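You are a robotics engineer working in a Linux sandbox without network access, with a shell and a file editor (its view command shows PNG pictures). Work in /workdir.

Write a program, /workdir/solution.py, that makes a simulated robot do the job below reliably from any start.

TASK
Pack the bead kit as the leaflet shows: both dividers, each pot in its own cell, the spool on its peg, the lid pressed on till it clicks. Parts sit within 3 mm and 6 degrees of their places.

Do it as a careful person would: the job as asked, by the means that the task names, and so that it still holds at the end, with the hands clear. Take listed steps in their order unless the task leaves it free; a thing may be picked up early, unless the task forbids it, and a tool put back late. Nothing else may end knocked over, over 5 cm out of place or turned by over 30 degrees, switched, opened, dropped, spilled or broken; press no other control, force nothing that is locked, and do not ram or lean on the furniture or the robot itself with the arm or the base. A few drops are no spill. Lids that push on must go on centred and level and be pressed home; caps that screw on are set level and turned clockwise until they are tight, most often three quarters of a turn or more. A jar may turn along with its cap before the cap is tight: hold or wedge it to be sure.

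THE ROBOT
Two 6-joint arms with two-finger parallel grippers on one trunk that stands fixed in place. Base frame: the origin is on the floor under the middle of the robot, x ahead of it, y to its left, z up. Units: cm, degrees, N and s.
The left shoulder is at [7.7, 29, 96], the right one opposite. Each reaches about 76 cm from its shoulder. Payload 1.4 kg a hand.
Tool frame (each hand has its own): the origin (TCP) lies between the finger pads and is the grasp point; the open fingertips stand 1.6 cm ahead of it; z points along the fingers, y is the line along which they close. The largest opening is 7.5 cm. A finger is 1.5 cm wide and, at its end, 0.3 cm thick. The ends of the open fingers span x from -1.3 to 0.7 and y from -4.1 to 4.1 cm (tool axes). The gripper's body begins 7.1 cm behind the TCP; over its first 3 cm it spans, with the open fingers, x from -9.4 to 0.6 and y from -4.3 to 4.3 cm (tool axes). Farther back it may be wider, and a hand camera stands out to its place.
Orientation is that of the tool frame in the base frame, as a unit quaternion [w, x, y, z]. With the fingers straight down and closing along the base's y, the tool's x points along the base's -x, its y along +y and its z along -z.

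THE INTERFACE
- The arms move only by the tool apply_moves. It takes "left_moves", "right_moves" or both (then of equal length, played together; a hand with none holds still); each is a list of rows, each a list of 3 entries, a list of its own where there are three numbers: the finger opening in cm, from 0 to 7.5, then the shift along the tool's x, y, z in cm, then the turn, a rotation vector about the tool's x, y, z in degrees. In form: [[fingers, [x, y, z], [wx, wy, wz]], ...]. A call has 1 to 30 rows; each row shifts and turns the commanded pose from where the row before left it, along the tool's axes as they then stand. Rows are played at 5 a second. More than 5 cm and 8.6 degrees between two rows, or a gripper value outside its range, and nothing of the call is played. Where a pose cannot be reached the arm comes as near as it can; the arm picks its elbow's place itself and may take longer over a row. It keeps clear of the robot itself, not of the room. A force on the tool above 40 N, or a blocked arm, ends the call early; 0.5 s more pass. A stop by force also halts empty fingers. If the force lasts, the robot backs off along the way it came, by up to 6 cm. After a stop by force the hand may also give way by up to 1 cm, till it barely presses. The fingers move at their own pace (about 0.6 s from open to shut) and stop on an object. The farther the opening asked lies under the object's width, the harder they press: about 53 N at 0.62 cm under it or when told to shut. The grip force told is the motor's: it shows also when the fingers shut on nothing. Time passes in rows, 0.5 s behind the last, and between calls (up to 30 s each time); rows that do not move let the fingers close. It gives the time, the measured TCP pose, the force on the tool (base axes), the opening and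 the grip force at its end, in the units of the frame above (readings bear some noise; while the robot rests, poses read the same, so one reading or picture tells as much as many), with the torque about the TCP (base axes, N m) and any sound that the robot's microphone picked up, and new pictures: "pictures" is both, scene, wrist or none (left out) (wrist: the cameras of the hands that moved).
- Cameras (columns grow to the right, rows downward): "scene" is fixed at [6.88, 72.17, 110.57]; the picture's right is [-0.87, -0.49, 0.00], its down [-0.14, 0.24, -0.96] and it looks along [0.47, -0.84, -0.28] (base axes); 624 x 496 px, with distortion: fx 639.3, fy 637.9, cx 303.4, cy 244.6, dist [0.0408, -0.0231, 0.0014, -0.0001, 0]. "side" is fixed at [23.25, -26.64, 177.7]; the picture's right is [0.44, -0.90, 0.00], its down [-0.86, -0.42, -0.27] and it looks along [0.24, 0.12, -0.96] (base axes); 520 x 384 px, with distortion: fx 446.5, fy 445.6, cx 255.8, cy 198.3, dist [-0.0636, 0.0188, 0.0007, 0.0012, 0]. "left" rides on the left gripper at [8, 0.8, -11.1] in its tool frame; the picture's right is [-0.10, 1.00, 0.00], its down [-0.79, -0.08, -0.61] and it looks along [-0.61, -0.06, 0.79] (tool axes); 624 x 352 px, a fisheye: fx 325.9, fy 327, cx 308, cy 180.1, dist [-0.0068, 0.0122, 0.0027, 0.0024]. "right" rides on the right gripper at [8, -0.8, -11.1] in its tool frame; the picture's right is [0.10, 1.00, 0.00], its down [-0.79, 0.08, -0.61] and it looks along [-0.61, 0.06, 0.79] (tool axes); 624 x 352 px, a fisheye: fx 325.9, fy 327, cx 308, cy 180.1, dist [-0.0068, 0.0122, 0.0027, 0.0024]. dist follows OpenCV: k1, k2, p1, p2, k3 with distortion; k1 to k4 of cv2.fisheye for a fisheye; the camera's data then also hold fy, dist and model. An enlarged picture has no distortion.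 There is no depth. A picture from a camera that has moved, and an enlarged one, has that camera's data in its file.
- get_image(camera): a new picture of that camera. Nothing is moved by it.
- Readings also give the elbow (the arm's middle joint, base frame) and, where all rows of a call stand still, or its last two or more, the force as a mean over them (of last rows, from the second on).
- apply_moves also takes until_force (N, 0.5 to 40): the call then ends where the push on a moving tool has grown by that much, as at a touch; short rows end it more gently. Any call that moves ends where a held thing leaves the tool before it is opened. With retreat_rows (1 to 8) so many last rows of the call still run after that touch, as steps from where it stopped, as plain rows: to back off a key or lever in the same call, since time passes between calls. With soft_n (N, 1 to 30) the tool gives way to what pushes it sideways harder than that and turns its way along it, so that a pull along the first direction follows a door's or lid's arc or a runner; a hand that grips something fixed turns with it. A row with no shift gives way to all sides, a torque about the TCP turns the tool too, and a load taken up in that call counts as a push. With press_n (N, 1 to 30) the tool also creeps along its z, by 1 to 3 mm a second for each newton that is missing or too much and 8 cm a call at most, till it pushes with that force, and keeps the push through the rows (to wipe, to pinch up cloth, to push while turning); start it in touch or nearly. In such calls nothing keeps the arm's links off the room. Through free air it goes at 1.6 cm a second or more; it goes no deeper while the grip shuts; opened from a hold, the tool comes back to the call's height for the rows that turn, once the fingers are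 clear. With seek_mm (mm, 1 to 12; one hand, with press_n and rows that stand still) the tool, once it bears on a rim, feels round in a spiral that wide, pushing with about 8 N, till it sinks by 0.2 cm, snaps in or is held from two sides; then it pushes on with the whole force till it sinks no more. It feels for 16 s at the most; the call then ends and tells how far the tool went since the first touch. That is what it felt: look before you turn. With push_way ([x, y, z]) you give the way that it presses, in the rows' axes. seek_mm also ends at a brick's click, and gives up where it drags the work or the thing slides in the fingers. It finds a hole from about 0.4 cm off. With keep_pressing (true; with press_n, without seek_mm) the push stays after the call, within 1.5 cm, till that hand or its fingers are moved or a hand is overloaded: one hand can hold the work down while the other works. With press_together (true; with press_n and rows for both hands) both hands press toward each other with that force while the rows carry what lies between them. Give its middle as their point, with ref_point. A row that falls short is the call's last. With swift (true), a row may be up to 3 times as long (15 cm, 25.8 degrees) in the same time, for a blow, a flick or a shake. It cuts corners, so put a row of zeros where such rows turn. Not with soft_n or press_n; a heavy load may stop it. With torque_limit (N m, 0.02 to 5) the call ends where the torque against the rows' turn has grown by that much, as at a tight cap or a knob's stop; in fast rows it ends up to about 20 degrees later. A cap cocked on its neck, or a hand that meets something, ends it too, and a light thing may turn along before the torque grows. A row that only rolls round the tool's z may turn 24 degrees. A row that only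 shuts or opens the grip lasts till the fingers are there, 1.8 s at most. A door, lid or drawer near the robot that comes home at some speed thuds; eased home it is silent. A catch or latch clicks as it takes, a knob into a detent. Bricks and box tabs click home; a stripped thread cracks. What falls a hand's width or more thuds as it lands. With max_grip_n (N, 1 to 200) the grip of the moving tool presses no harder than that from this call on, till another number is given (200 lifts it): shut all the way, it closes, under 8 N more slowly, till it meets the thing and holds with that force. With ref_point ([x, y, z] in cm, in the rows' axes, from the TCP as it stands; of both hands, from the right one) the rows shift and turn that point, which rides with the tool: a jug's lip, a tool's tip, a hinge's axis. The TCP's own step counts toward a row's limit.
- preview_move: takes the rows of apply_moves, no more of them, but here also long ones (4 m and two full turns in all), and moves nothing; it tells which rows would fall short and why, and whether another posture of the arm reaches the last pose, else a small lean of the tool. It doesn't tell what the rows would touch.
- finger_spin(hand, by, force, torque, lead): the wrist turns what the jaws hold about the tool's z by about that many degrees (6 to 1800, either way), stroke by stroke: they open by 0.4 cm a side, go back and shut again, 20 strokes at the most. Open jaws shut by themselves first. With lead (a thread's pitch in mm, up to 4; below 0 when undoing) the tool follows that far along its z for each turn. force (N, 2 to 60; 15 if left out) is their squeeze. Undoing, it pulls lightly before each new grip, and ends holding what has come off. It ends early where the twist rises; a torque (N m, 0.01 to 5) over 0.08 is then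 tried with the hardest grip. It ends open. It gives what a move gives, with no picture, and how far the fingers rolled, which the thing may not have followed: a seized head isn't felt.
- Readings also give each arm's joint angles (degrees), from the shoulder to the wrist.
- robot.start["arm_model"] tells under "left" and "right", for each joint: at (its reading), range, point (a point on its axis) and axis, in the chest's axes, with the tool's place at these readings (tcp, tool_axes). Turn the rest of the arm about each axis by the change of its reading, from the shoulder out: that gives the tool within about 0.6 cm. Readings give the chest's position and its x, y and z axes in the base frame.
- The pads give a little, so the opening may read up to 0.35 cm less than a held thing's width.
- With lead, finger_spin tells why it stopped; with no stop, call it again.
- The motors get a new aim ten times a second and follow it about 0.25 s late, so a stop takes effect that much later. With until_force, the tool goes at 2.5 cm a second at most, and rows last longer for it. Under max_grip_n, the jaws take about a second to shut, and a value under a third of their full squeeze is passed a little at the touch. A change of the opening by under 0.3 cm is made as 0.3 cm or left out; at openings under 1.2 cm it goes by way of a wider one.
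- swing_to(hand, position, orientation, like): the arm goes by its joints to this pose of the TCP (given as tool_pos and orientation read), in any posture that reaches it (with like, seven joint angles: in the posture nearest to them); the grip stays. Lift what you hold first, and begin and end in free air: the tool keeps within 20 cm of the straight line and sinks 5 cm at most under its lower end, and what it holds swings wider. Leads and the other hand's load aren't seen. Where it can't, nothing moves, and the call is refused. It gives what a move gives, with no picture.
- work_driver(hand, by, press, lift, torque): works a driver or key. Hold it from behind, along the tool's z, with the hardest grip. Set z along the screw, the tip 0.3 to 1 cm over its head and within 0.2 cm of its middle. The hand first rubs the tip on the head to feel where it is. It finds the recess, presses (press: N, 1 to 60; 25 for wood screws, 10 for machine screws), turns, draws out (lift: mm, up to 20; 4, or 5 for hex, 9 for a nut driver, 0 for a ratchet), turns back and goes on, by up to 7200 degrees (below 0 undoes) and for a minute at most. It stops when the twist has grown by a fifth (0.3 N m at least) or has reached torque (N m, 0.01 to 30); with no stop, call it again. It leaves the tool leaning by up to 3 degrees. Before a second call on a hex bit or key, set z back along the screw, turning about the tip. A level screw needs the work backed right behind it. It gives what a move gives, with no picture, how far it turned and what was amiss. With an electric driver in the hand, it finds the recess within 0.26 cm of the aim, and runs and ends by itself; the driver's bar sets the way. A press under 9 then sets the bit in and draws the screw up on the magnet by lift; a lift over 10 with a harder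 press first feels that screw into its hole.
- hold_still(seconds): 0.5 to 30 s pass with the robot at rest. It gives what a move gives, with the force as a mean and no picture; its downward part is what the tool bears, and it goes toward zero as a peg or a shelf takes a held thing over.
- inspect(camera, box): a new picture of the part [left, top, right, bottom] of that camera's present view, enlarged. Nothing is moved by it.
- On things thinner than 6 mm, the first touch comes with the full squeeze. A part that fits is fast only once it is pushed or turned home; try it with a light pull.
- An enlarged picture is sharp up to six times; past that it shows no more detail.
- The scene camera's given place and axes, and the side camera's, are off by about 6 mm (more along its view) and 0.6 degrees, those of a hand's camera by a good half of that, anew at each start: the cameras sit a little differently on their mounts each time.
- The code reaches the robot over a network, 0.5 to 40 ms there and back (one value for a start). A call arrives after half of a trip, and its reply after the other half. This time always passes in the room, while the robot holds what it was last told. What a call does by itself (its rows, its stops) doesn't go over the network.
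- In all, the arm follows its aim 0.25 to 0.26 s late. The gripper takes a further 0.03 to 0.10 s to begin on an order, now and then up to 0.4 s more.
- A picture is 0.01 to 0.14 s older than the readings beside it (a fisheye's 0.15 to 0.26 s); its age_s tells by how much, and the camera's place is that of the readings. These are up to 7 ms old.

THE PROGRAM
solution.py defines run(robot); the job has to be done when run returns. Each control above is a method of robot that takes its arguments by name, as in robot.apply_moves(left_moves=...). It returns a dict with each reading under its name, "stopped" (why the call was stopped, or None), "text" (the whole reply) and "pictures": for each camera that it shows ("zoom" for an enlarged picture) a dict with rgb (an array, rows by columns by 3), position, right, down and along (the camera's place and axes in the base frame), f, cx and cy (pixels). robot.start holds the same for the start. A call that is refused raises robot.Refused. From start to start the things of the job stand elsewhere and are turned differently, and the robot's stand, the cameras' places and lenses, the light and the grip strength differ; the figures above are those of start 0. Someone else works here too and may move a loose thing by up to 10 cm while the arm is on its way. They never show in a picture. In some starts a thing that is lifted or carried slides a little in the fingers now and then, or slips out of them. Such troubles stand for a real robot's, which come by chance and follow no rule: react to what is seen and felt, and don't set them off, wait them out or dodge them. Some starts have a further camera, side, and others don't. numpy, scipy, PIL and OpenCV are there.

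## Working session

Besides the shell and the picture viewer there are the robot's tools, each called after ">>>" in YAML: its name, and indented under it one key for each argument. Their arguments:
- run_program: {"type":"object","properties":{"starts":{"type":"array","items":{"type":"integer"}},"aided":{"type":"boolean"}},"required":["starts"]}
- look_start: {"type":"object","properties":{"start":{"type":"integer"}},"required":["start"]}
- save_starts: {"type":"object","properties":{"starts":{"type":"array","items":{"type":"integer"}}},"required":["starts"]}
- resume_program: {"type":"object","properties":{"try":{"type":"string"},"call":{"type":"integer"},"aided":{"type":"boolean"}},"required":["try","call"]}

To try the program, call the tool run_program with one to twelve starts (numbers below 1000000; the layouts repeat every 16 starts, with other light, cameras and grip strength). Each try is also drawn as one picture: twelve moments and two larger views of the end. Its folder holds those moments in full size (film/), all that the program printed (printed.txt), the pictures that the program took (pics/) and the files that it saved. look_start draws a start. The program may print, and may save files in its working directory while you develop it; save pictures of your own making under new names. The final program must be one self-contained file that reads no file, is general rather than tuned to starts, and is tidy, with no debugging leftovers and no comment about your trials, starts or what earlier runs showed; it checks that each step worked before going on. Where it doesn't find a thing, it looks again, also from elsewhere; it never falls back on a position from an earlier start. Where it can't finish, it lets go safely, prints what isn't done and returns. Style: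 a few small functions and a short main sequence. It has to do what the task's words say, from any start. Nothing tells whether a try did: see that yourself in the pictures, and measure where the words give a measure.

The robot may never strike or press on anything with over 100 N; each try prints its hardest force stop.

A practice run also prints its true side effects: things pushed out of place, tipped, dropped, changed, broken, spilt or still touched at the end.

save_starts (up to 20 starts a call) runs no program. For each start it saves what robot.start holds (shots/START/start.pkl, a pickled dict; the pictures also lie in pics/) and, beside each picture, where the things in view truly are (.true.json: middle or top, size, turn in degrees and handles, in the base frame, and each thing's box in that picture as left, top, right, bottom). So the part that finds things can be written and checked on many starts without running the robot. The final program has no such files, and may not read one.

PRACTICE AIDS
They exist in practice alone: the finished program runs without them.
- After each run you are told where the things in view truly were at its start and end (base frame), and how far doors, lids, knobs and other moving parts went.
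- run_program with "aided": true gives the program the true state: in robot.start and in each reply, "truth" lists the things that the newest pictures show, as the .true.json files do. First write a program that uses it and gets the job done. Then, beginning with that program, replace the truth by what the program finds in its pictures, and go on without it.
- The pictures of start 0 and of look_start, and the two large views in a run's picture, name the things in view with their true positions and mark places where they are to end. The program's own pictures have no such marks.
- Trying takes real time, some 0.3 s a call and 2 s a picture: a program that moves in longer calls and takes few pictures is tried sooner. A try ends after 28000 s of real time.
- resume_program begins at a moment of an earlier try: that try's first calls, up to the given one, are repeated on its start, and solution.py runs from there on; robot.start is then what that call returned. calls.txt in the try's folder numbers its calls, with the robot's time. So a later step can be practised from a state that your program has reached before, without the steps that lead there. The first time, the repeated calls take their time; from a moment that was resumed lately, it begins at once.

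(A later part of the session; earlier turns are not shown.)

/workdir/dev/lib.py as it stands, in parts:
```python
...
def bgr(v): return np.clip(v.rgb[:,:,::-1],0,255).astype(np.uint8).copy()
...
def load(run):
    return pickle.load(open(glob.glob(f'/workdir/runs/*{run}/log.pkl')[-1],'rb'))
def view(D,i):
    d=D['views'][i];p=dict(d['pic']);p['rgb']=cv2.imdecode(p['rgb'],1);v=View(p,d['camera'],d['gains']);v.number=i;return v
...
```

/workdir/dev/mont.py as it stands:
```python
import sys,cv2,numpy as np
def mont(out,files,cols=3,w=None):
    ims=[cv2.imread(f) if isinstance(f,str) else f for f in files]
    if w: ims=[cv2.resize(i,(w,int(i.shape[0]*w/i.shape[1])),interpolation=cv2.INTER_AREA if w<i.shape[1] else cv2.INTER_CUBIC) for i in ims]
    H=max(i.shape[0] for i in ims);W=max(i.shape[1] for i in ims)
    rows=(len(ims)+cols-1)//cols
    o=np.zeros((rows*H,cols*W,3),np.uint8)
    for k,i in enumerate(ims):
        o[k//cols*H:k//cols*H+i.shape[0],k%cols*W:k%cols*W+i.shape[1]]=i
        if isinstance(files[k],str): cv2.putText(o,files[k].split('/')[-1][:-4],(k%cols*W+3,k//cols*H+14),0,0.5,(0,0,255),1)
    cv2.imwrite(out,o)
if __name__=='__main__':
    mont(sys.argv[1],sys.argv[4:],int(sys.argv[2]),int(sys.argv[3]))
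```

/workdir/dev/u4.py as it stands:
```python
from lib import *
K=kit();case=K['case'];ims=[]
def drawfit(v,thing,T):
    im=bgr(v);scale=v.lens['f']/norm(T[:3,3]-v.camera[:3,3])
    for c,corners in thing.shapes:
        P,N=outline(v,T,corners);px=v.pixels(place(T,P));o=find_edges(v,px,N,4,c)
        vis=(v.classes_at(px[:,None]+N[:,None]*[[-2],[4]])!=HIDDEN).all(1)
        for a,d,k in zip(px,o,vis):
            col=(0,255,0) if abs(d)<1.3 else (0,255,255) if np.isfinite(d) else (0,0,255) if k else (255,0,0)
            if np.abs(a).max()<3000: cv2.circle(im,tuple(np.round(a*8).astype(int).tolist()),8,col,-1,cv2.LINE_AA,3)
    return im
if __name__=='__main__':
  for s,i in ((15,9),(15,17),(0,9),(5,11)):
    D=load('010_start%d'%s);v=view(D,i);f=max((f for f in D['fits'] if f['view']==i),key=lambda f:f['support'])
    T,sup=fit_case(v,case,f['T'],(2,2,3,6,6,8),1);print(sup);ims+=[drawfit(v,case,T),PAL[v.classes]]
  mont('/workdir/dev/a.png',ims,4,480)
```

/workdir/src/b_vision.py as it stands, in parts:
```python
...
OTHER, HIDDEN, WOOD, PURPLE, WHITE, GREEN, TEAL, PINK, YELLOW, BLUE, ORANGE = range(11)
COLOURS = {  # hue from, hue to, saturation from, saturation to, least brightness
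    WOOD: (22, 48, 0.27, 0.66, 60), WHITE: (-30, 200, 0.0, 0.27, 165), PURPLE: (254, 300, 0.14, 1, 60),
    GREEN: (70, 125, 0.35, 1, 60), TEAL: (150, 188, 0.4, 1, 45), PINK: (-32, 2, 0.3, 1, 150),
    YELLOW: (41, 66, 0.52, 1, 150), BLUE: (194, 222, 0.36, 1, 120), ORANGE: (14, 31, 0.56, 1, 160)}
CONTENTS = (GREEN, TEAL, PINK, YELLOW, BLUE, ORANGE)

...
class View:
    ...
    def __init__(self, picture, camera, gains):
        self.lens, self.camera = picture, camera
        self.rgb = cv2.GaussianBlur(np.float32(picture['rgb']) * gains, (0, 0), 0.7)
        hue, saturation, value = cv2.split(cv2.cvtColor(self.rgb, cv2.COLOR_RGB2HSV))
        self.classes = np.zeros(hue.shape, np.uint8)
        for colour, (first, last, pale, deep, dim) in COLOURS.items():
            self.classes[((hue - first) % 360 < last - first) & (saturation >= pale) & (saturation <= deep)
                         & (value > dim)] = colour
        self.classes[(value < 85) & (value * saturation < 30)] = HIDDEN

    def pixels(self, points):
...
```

View /workdir/dev/a.png

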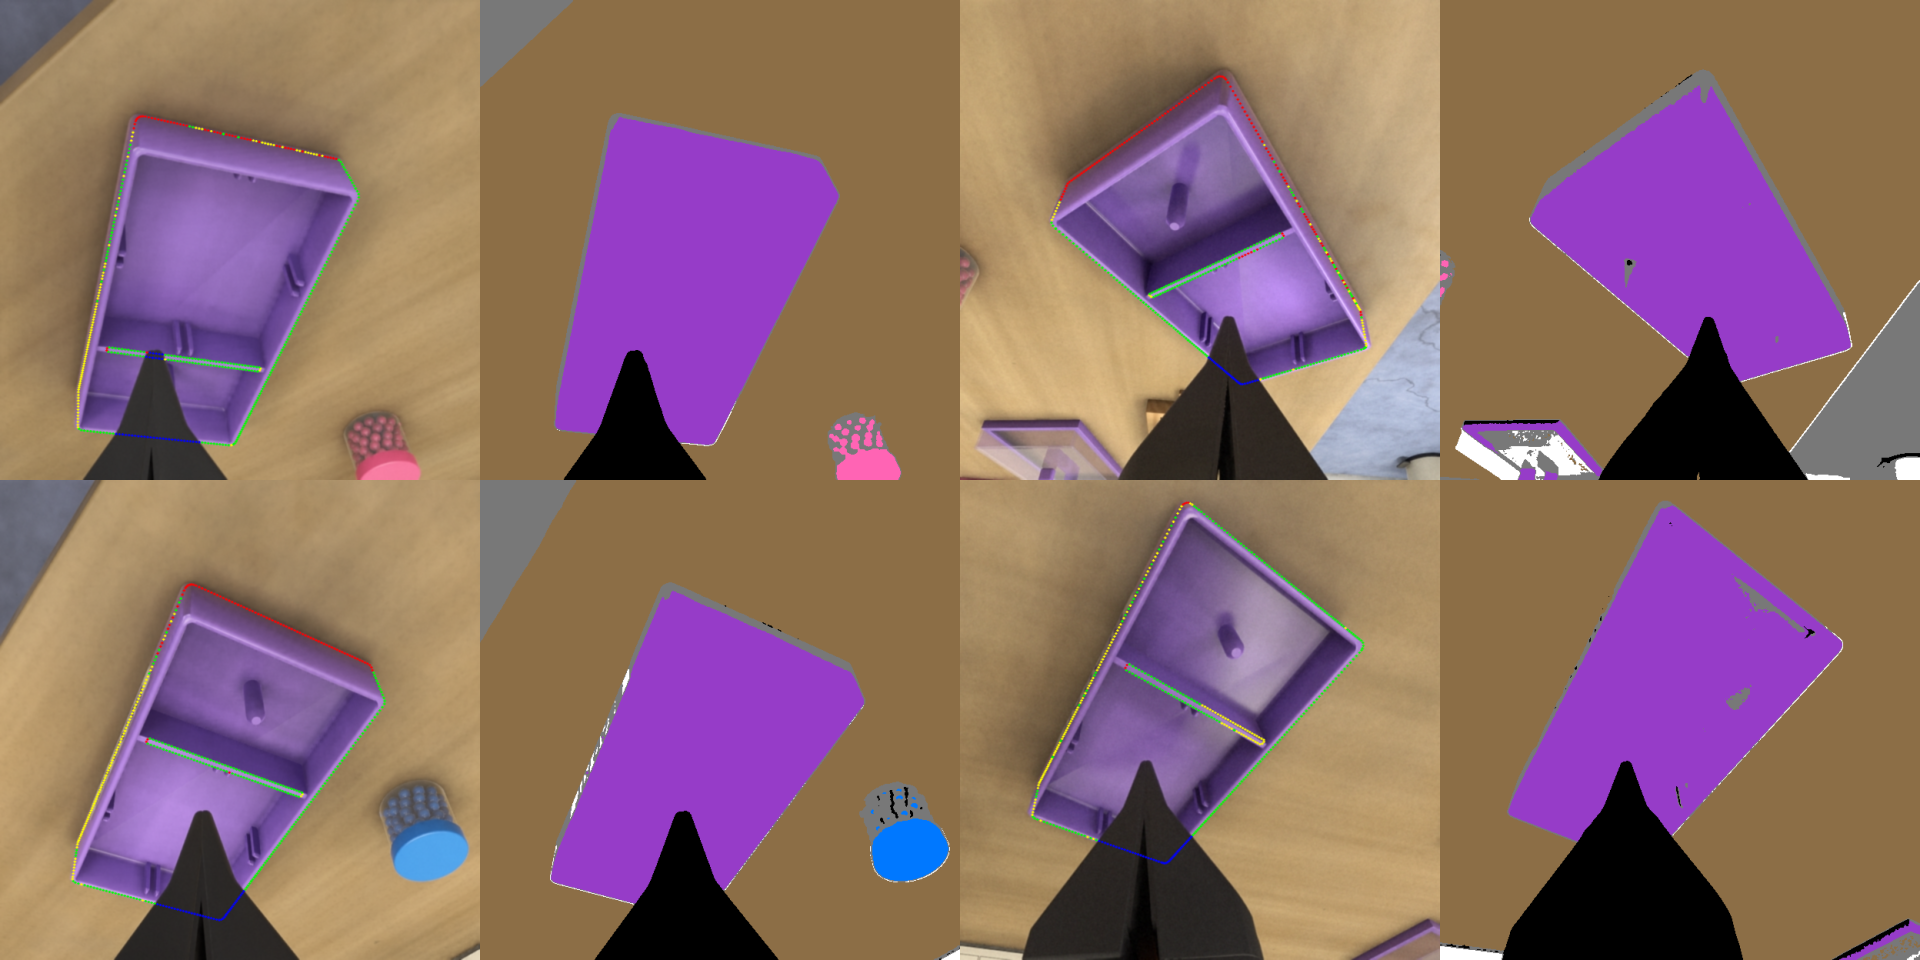

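```bash
cd /workdir && grep -n "def purple" -A4 dev/vis.py; cat > dev/u5.py <<'EOF'
from lib import *
ims=[]
for s,i,(x,y),(dx,dy) in ((15,9,(260,135),(0,1)),(15,17,(130,130),(.6,.8)),(15,17,(320,190),(-.87,.5)),(0,9,(280,145),(-.4,.9)),(5,11,(120,200),(.9,.4))):
    D=load('010_start%d'%s);v=view(D,i);k=v.rgb.shape[1]/480;print(s,i,v.rgb.shape)
    hsv=cv2.cvtColor(v.rgb,cv2.COLOR_RGB2HSV)
    print(' | '.join('%d %.2f %d'%tuple(hsv[int(y*k+t*dy),int(x*k+t*dx)]) for t in range(-12,22,2)))
    c=bgr(v)[int(y*k)-40:int(y*k)+40,int(x*k)-40:int(x*k)+40];ims.append(c)
mont('/workdir/dev/a.png',ims,5,320)
EOF
cd dev && python3 u5.py
```

```text
38:def purple(c):
39-    s=c.sum(-1)+30;return (c[...,2]-c[...,1])/s>0.05
40-def dark(c): return c.max(-1)<75
41-def edges(im,u,N,rng,inside):
42-    t=np.arange(-rng-4,rng+4.1,.5);C=sample(im,u[:,None]+N[:,None]*t[:,None])
15 9 (624, 624, 3)
29 0.37 120 | 29 0.37 119 | 29 0.37 116 | 29 0.37 115 | 29 0.36 113 | 29 0.36 112 | 28 0.36 109 | 28 0.36 107 | 27 0.34 101 | 5 0.23 96 | 316 0.24 102 | 295 0.27 103 | 288 0.31 109 | 283 0.34 114 | 279 0.36 121 | 277 0.38 127 | 275 0.39 133
15 17 (624, 624, 3)
31 0.39 128 | 32 0.40 124 | 33 0.39 122 | 32 0.41 120 | 33 0.42 118 | 33 0.41 117 | 32 0.41 113 | 32 0.41 112 | 34 0.41 111 | 34 0.42 108 | 32 0.42 108 | 31 0.41 105 | 31 0.41 104 | 31 0.40 102 | 31 0.40 102 | 31 0.40 99 | 31 0.40 99
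15 17 (624, 624, 3)
297 0.28 131 | 287 0.34 141 | 280 0.37 151 | 278 0.38 156 | 276 0.40 167 | 275 0.40 175 | 273 0.41 180 | 272 0.42 186 | 272 0.36 218 | 270 0.34 236 | 269 0.37 224 | 270 0.39 194 | 269 0.48 107 | 267 0.53 78 | 267 0.53 78 | 266 0.52 77 | 267 0.52 77
0 9 (624, 624, 3)
31 0.36 105 | 30 0.36 104 | 30 0.35 99 | 28 0.34 90 | 23 0.33 85 | 350 0.24 94 | 331 0.26 95 | 319 0.28 93 | 306 0.28 93 | 301 0.29 92 | 291 0.32 97 | 286 0.34 101 | 283 0.37 110 | 280 0.39 116 | 279 0.40 120 | 277 0.41 125 | 275 0.40 132
5 11 (624, 624, 3)
33 0.42 108 | 35 0.43 105 | 34 0.43 103 | 33 0.42 99 | 31 0.42 101 | 33 0.42 99 | 33 0.42 97 | 33 0.43 96 | 33 0.42 93 | 32 0.42 87 | 31 0.38 88 | 25 0.26 106 | 23 0.22 112 | 327 0.22 103 | 284 0.33 105 | 273 0.40 135 | 274 0.40 169
```

View /workdir/dev/a.png

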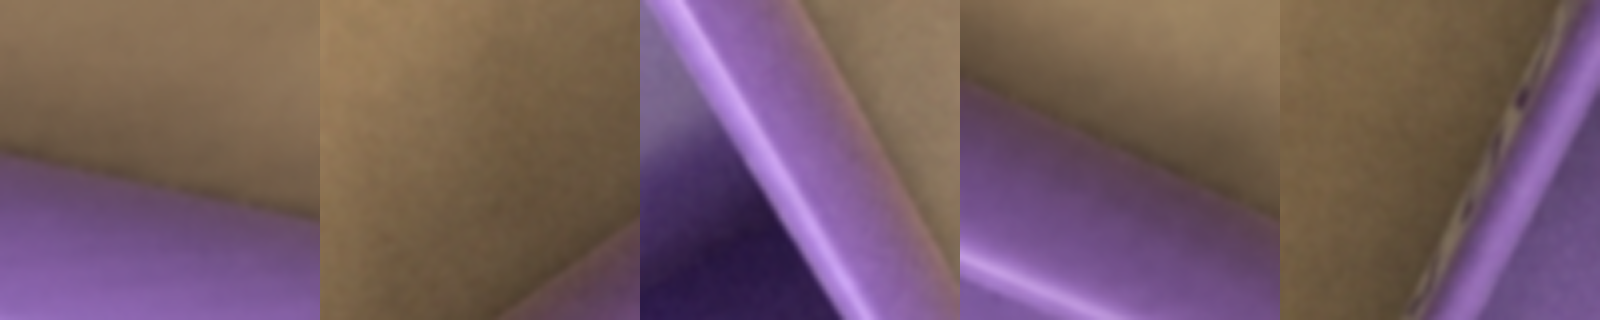

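```bash
cd /workdir && python3 - <<'EOF'
p='src/b_vision.py';s=open(p).read()
a=s.index("COLOURS = {");b=s.index("CONTENTS =")
s=s[:a]+'''COLOURS = [  # the ranges of hue, saturation and brightness; a later line overrules an earlier one
    (WOOD, 22, 48, 0.27, 0.66, 60, 999), (PURPLE, -60, 16, 0.14, 0.34, 60, 160), (WHITE, -30, 200, 0, 0.27, 165, 999),
    (PURPLE, 254, 300, 0.14, 1, 60, 999), (GREEN, 70, 125, 0.35, 1, 60, 999), (TEAL, 150, 188, 0.4, 1, 45, 999),
    (PINK, -32, 2, 0.3, 1, 150, 999), (YELLOW, 41, 66, 0.52, 1, 150, 999), (BLUE, 194, 222, 0.36, 1, 120, 999),
    (ORANGE, 14, 31, 0.56, 1, 160, 999)]
'''+s[b:]
s=s.replace('''        for colour, (first, last, pale, deep, dim) in COLOURS.items():
            self.classes[((hue - first) % 360 < last - first) & (saturation >= pale) & (saturation <= deep)
                         & (value > dim)] = colour
        self.classes[(value < 85) & (value * saturation < 30)] = HIDDEN
''','''        for colour, first, last, pale, deep, dim, bright in COLOURS:
            self.classes[((hue - first) % 360 < last - first) & (saturation >= pale) & (saturation <= deep)
                         & (value > dim) & (value < bright)] = colour
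        self.classes[(value < 85) & (value * saturation < 30) & (self.classes != PURPLE)] = HIDDEN
''')
open(p,'w').write(s)
EOF
cd dev && python3 u4.py;  python3 u3.py 200 | cut -c1-130; python3 u4.py >/dev/null
```

```text
0.9800498753117207
0.9329896907216495
0.9573863636363636
0.9545454545454546
  0 9 l [-0.81  0.28 -0.43 -1.18  1.07  1.85] 0.66 0.96 0.1s
  0 11 l [-0.01  0.93  0.42 -0.29  0.34  1.84] 0.59 0.94 0.1s
  0 13 l [ 0.22  1.14 -0.22 -0.95  0.41  1.88] 0.64 0.87 0.1s
  0 15 r [-0.62  0.28  0.09  0.31  2.02 -2.36] 0.65 0.95 0.1s
  0 17 r [ 0.79 -0.35 -0.05  0.31 -0.36 -1.20] 0.62 0.92 0.1s
  0 19 r [ 1.14 -0.09 -0.32  0.70 -0.41 -1.76] 0.60 0.96 0.1s
offsets [ 1.71  0.49  0.07 -2.40  0.30 -1.98 -1.16 -0.10  1.30 -0.18  1.04 -2.15 -0.46] rms 0.76 max 1.86
   case [ 1.09 -0.25 -0.46  0.00  0.00 -1.64]
  2 9 l [-0.60  0.57 -1.32  2.19  2.55 -3.51] 0.68 0.88 0.1s
  2 11 l [ 19.26  -2.11  -0.71  -1.07   1.00 177.07] 0.48 0.35 0.1s
  2 13 l [  9.41 -16.68   0.78  -7.49   8.13 170.93] 0.27 0.45 0.1s
  2 15 r [ 0.28  1.29  0.65  2.58 -1.88 -0.69] 0.54 0.91 0.1s
  2 17 r [ 0.84 -2.32 -0.09 -1.46  0.21 -4.99] 0.58 0.81 0.1s
  2 19 r [ 0.58 -1.81 -0.04  0.78  0.14 -3.80] 0.57 0.85 0.1s
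offsets [ 1.60 -0.28 -0.62 -1.92 -0.83  2.24 -2.62 -0.31  0.79  2.37  0.36 -0.15  0.10] rms 1.00 max 3.34
   case [ 0.73 -2.15  0.10  0.00  0.00 -3.46]
  5 9 l [ 0.85 -1.09  0.36 -0.70 -2.57  1.20] 0.63 0.97 0.1s
  5 11 l [-0.69 -0.78 -0.05  0.14 -0.22  1.36] 0.60 0.95 0.1s
  5 13 l [-0.55 -0.60 -0.84  0.25 -0.05  0.37] 0.56 0.87 0.1s
  5 15 r [ 0.05  3.57  1.96  6.72 -2.88 -0.93] 0.47 0.89 0.1s
  5 17 r [-0.55 -1.63 -1.22 -1.70  0.84 -0.74] 0.60 0.75 0.1s
  5 19 r [-0.64 -1.66 -0.93 -0.22 -0.01 -0.67] 0.49 0.80 0.1s
offsets [ 0.82  1.51 -0.84  2.03 -0.33 -0.94 -1.71  0.84  2.09  4.09  1.48 -2.32 -0.66] rms 0.47 max 1.59
   case [-0.79 -1.50 -0.66  0.00  0.00 -0.48]
  10 9 l [-1.04 -1.11  1.38 -3.42  1.46 -0.06] 0.41 0.91 0.1s
  10 11 l [-0.32  1.03 -0.20 -0.61 -0.05  0.16] 0.59 0.87 0.1s
  10 13 l [-0.22  0.91 -0.60 -0.33  0.01 -1.02] 0.55 0.87 0.1s
  10 15 r [ 3.11 -1.89  4.31 -4.00 -6.67 -1.73] 0.44 0.76 0.1s
  10 17 r [ 0.99 -0.57  1.18 -1.77 -3.02 -3.55] 0.45 0.68 0.1s
  10 19 r [ 0.35  0.81 -0.93  0.38 -1.57 -1.87] 0.52 0.75 0.1s
offsets [-0.00  0.30  1.79  1.62  0.75 -0.95 -0.00 -0.00  0.00  0.00 -0.00 -0.00 -0.68] rms 0.58 max 1.03
   case [-0.33  1.25 -0.68  0.00  0.00 -0.53]
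  13 9 l [-0.50  2.60  1.32  3.91  2.79  1.87] 0.46 0.94 0.1s
  13 11 l [ 1.72 -0.10 -0.49 -0.38 -0.33  1.76] 0.63 0.98 0.1s
  13 13 l [ 2.00 -0.14 -0.62  0.03 -0.92  1.07] 0.58 0.95 0.1s
  13 15 r [ 0.30 -0.76 -0.06 -1.33 -0.26 -0.24] 0.62 0.82 0.1s
  13 17 r [ 1.06 -0.53 -0.35  0.16  0.12  1.35] 0.68 0.97 0.1s
  13 19 r [ 0.93 -0.64 -0.34  0.36 -0.53  1.15] 0.61 0.82 0.1s
offsets [-1.27  0.12  1.94  2.44  0.56 -2.20  1.84  0.17  0.32  0.09  1.15  0.47 -0.34] rms 0.58 max 1.28
   case [ 1.03 -0.76 -0.34  0.00  0.00  0.99]
  15 9 l [ 0.37  1.11 -0.62  3.08 -1.14 -2.18] 0.69 0.98 0.1s
  15 11 l [-0.49 -0.89  0.26  0.92  0.80 -2.19] 0.56 0.99 0.1s
  15 13 l [-0.28 -1.47  0.03  0.14  0.31 -0.03] 0.63 0.96 0.1s
  15 15 r [ 0.73  0.25 -0.02  0.76 -1.76  0.11] 0.58 0.92 0.1s
  15 17 r [-0.47 -0.40 -0.19 -1.11  0.03 -1.28] 0.65 0.93 0.1s
  15 19 r [-0.40 -0.02  0.05 -0.67 -0.14 -1.94] 0.58 0.98 0.1s
offsets [ 1.71 -0.10  0.23 -1.73  3.48  1.77 -0.05  0.22  0.14 -0.47  1.97  1.00 -0.25] rms 0.71 max 1.87
   case [-0.50  0.05 -0.25  0.00  0.00 -1.51]
```

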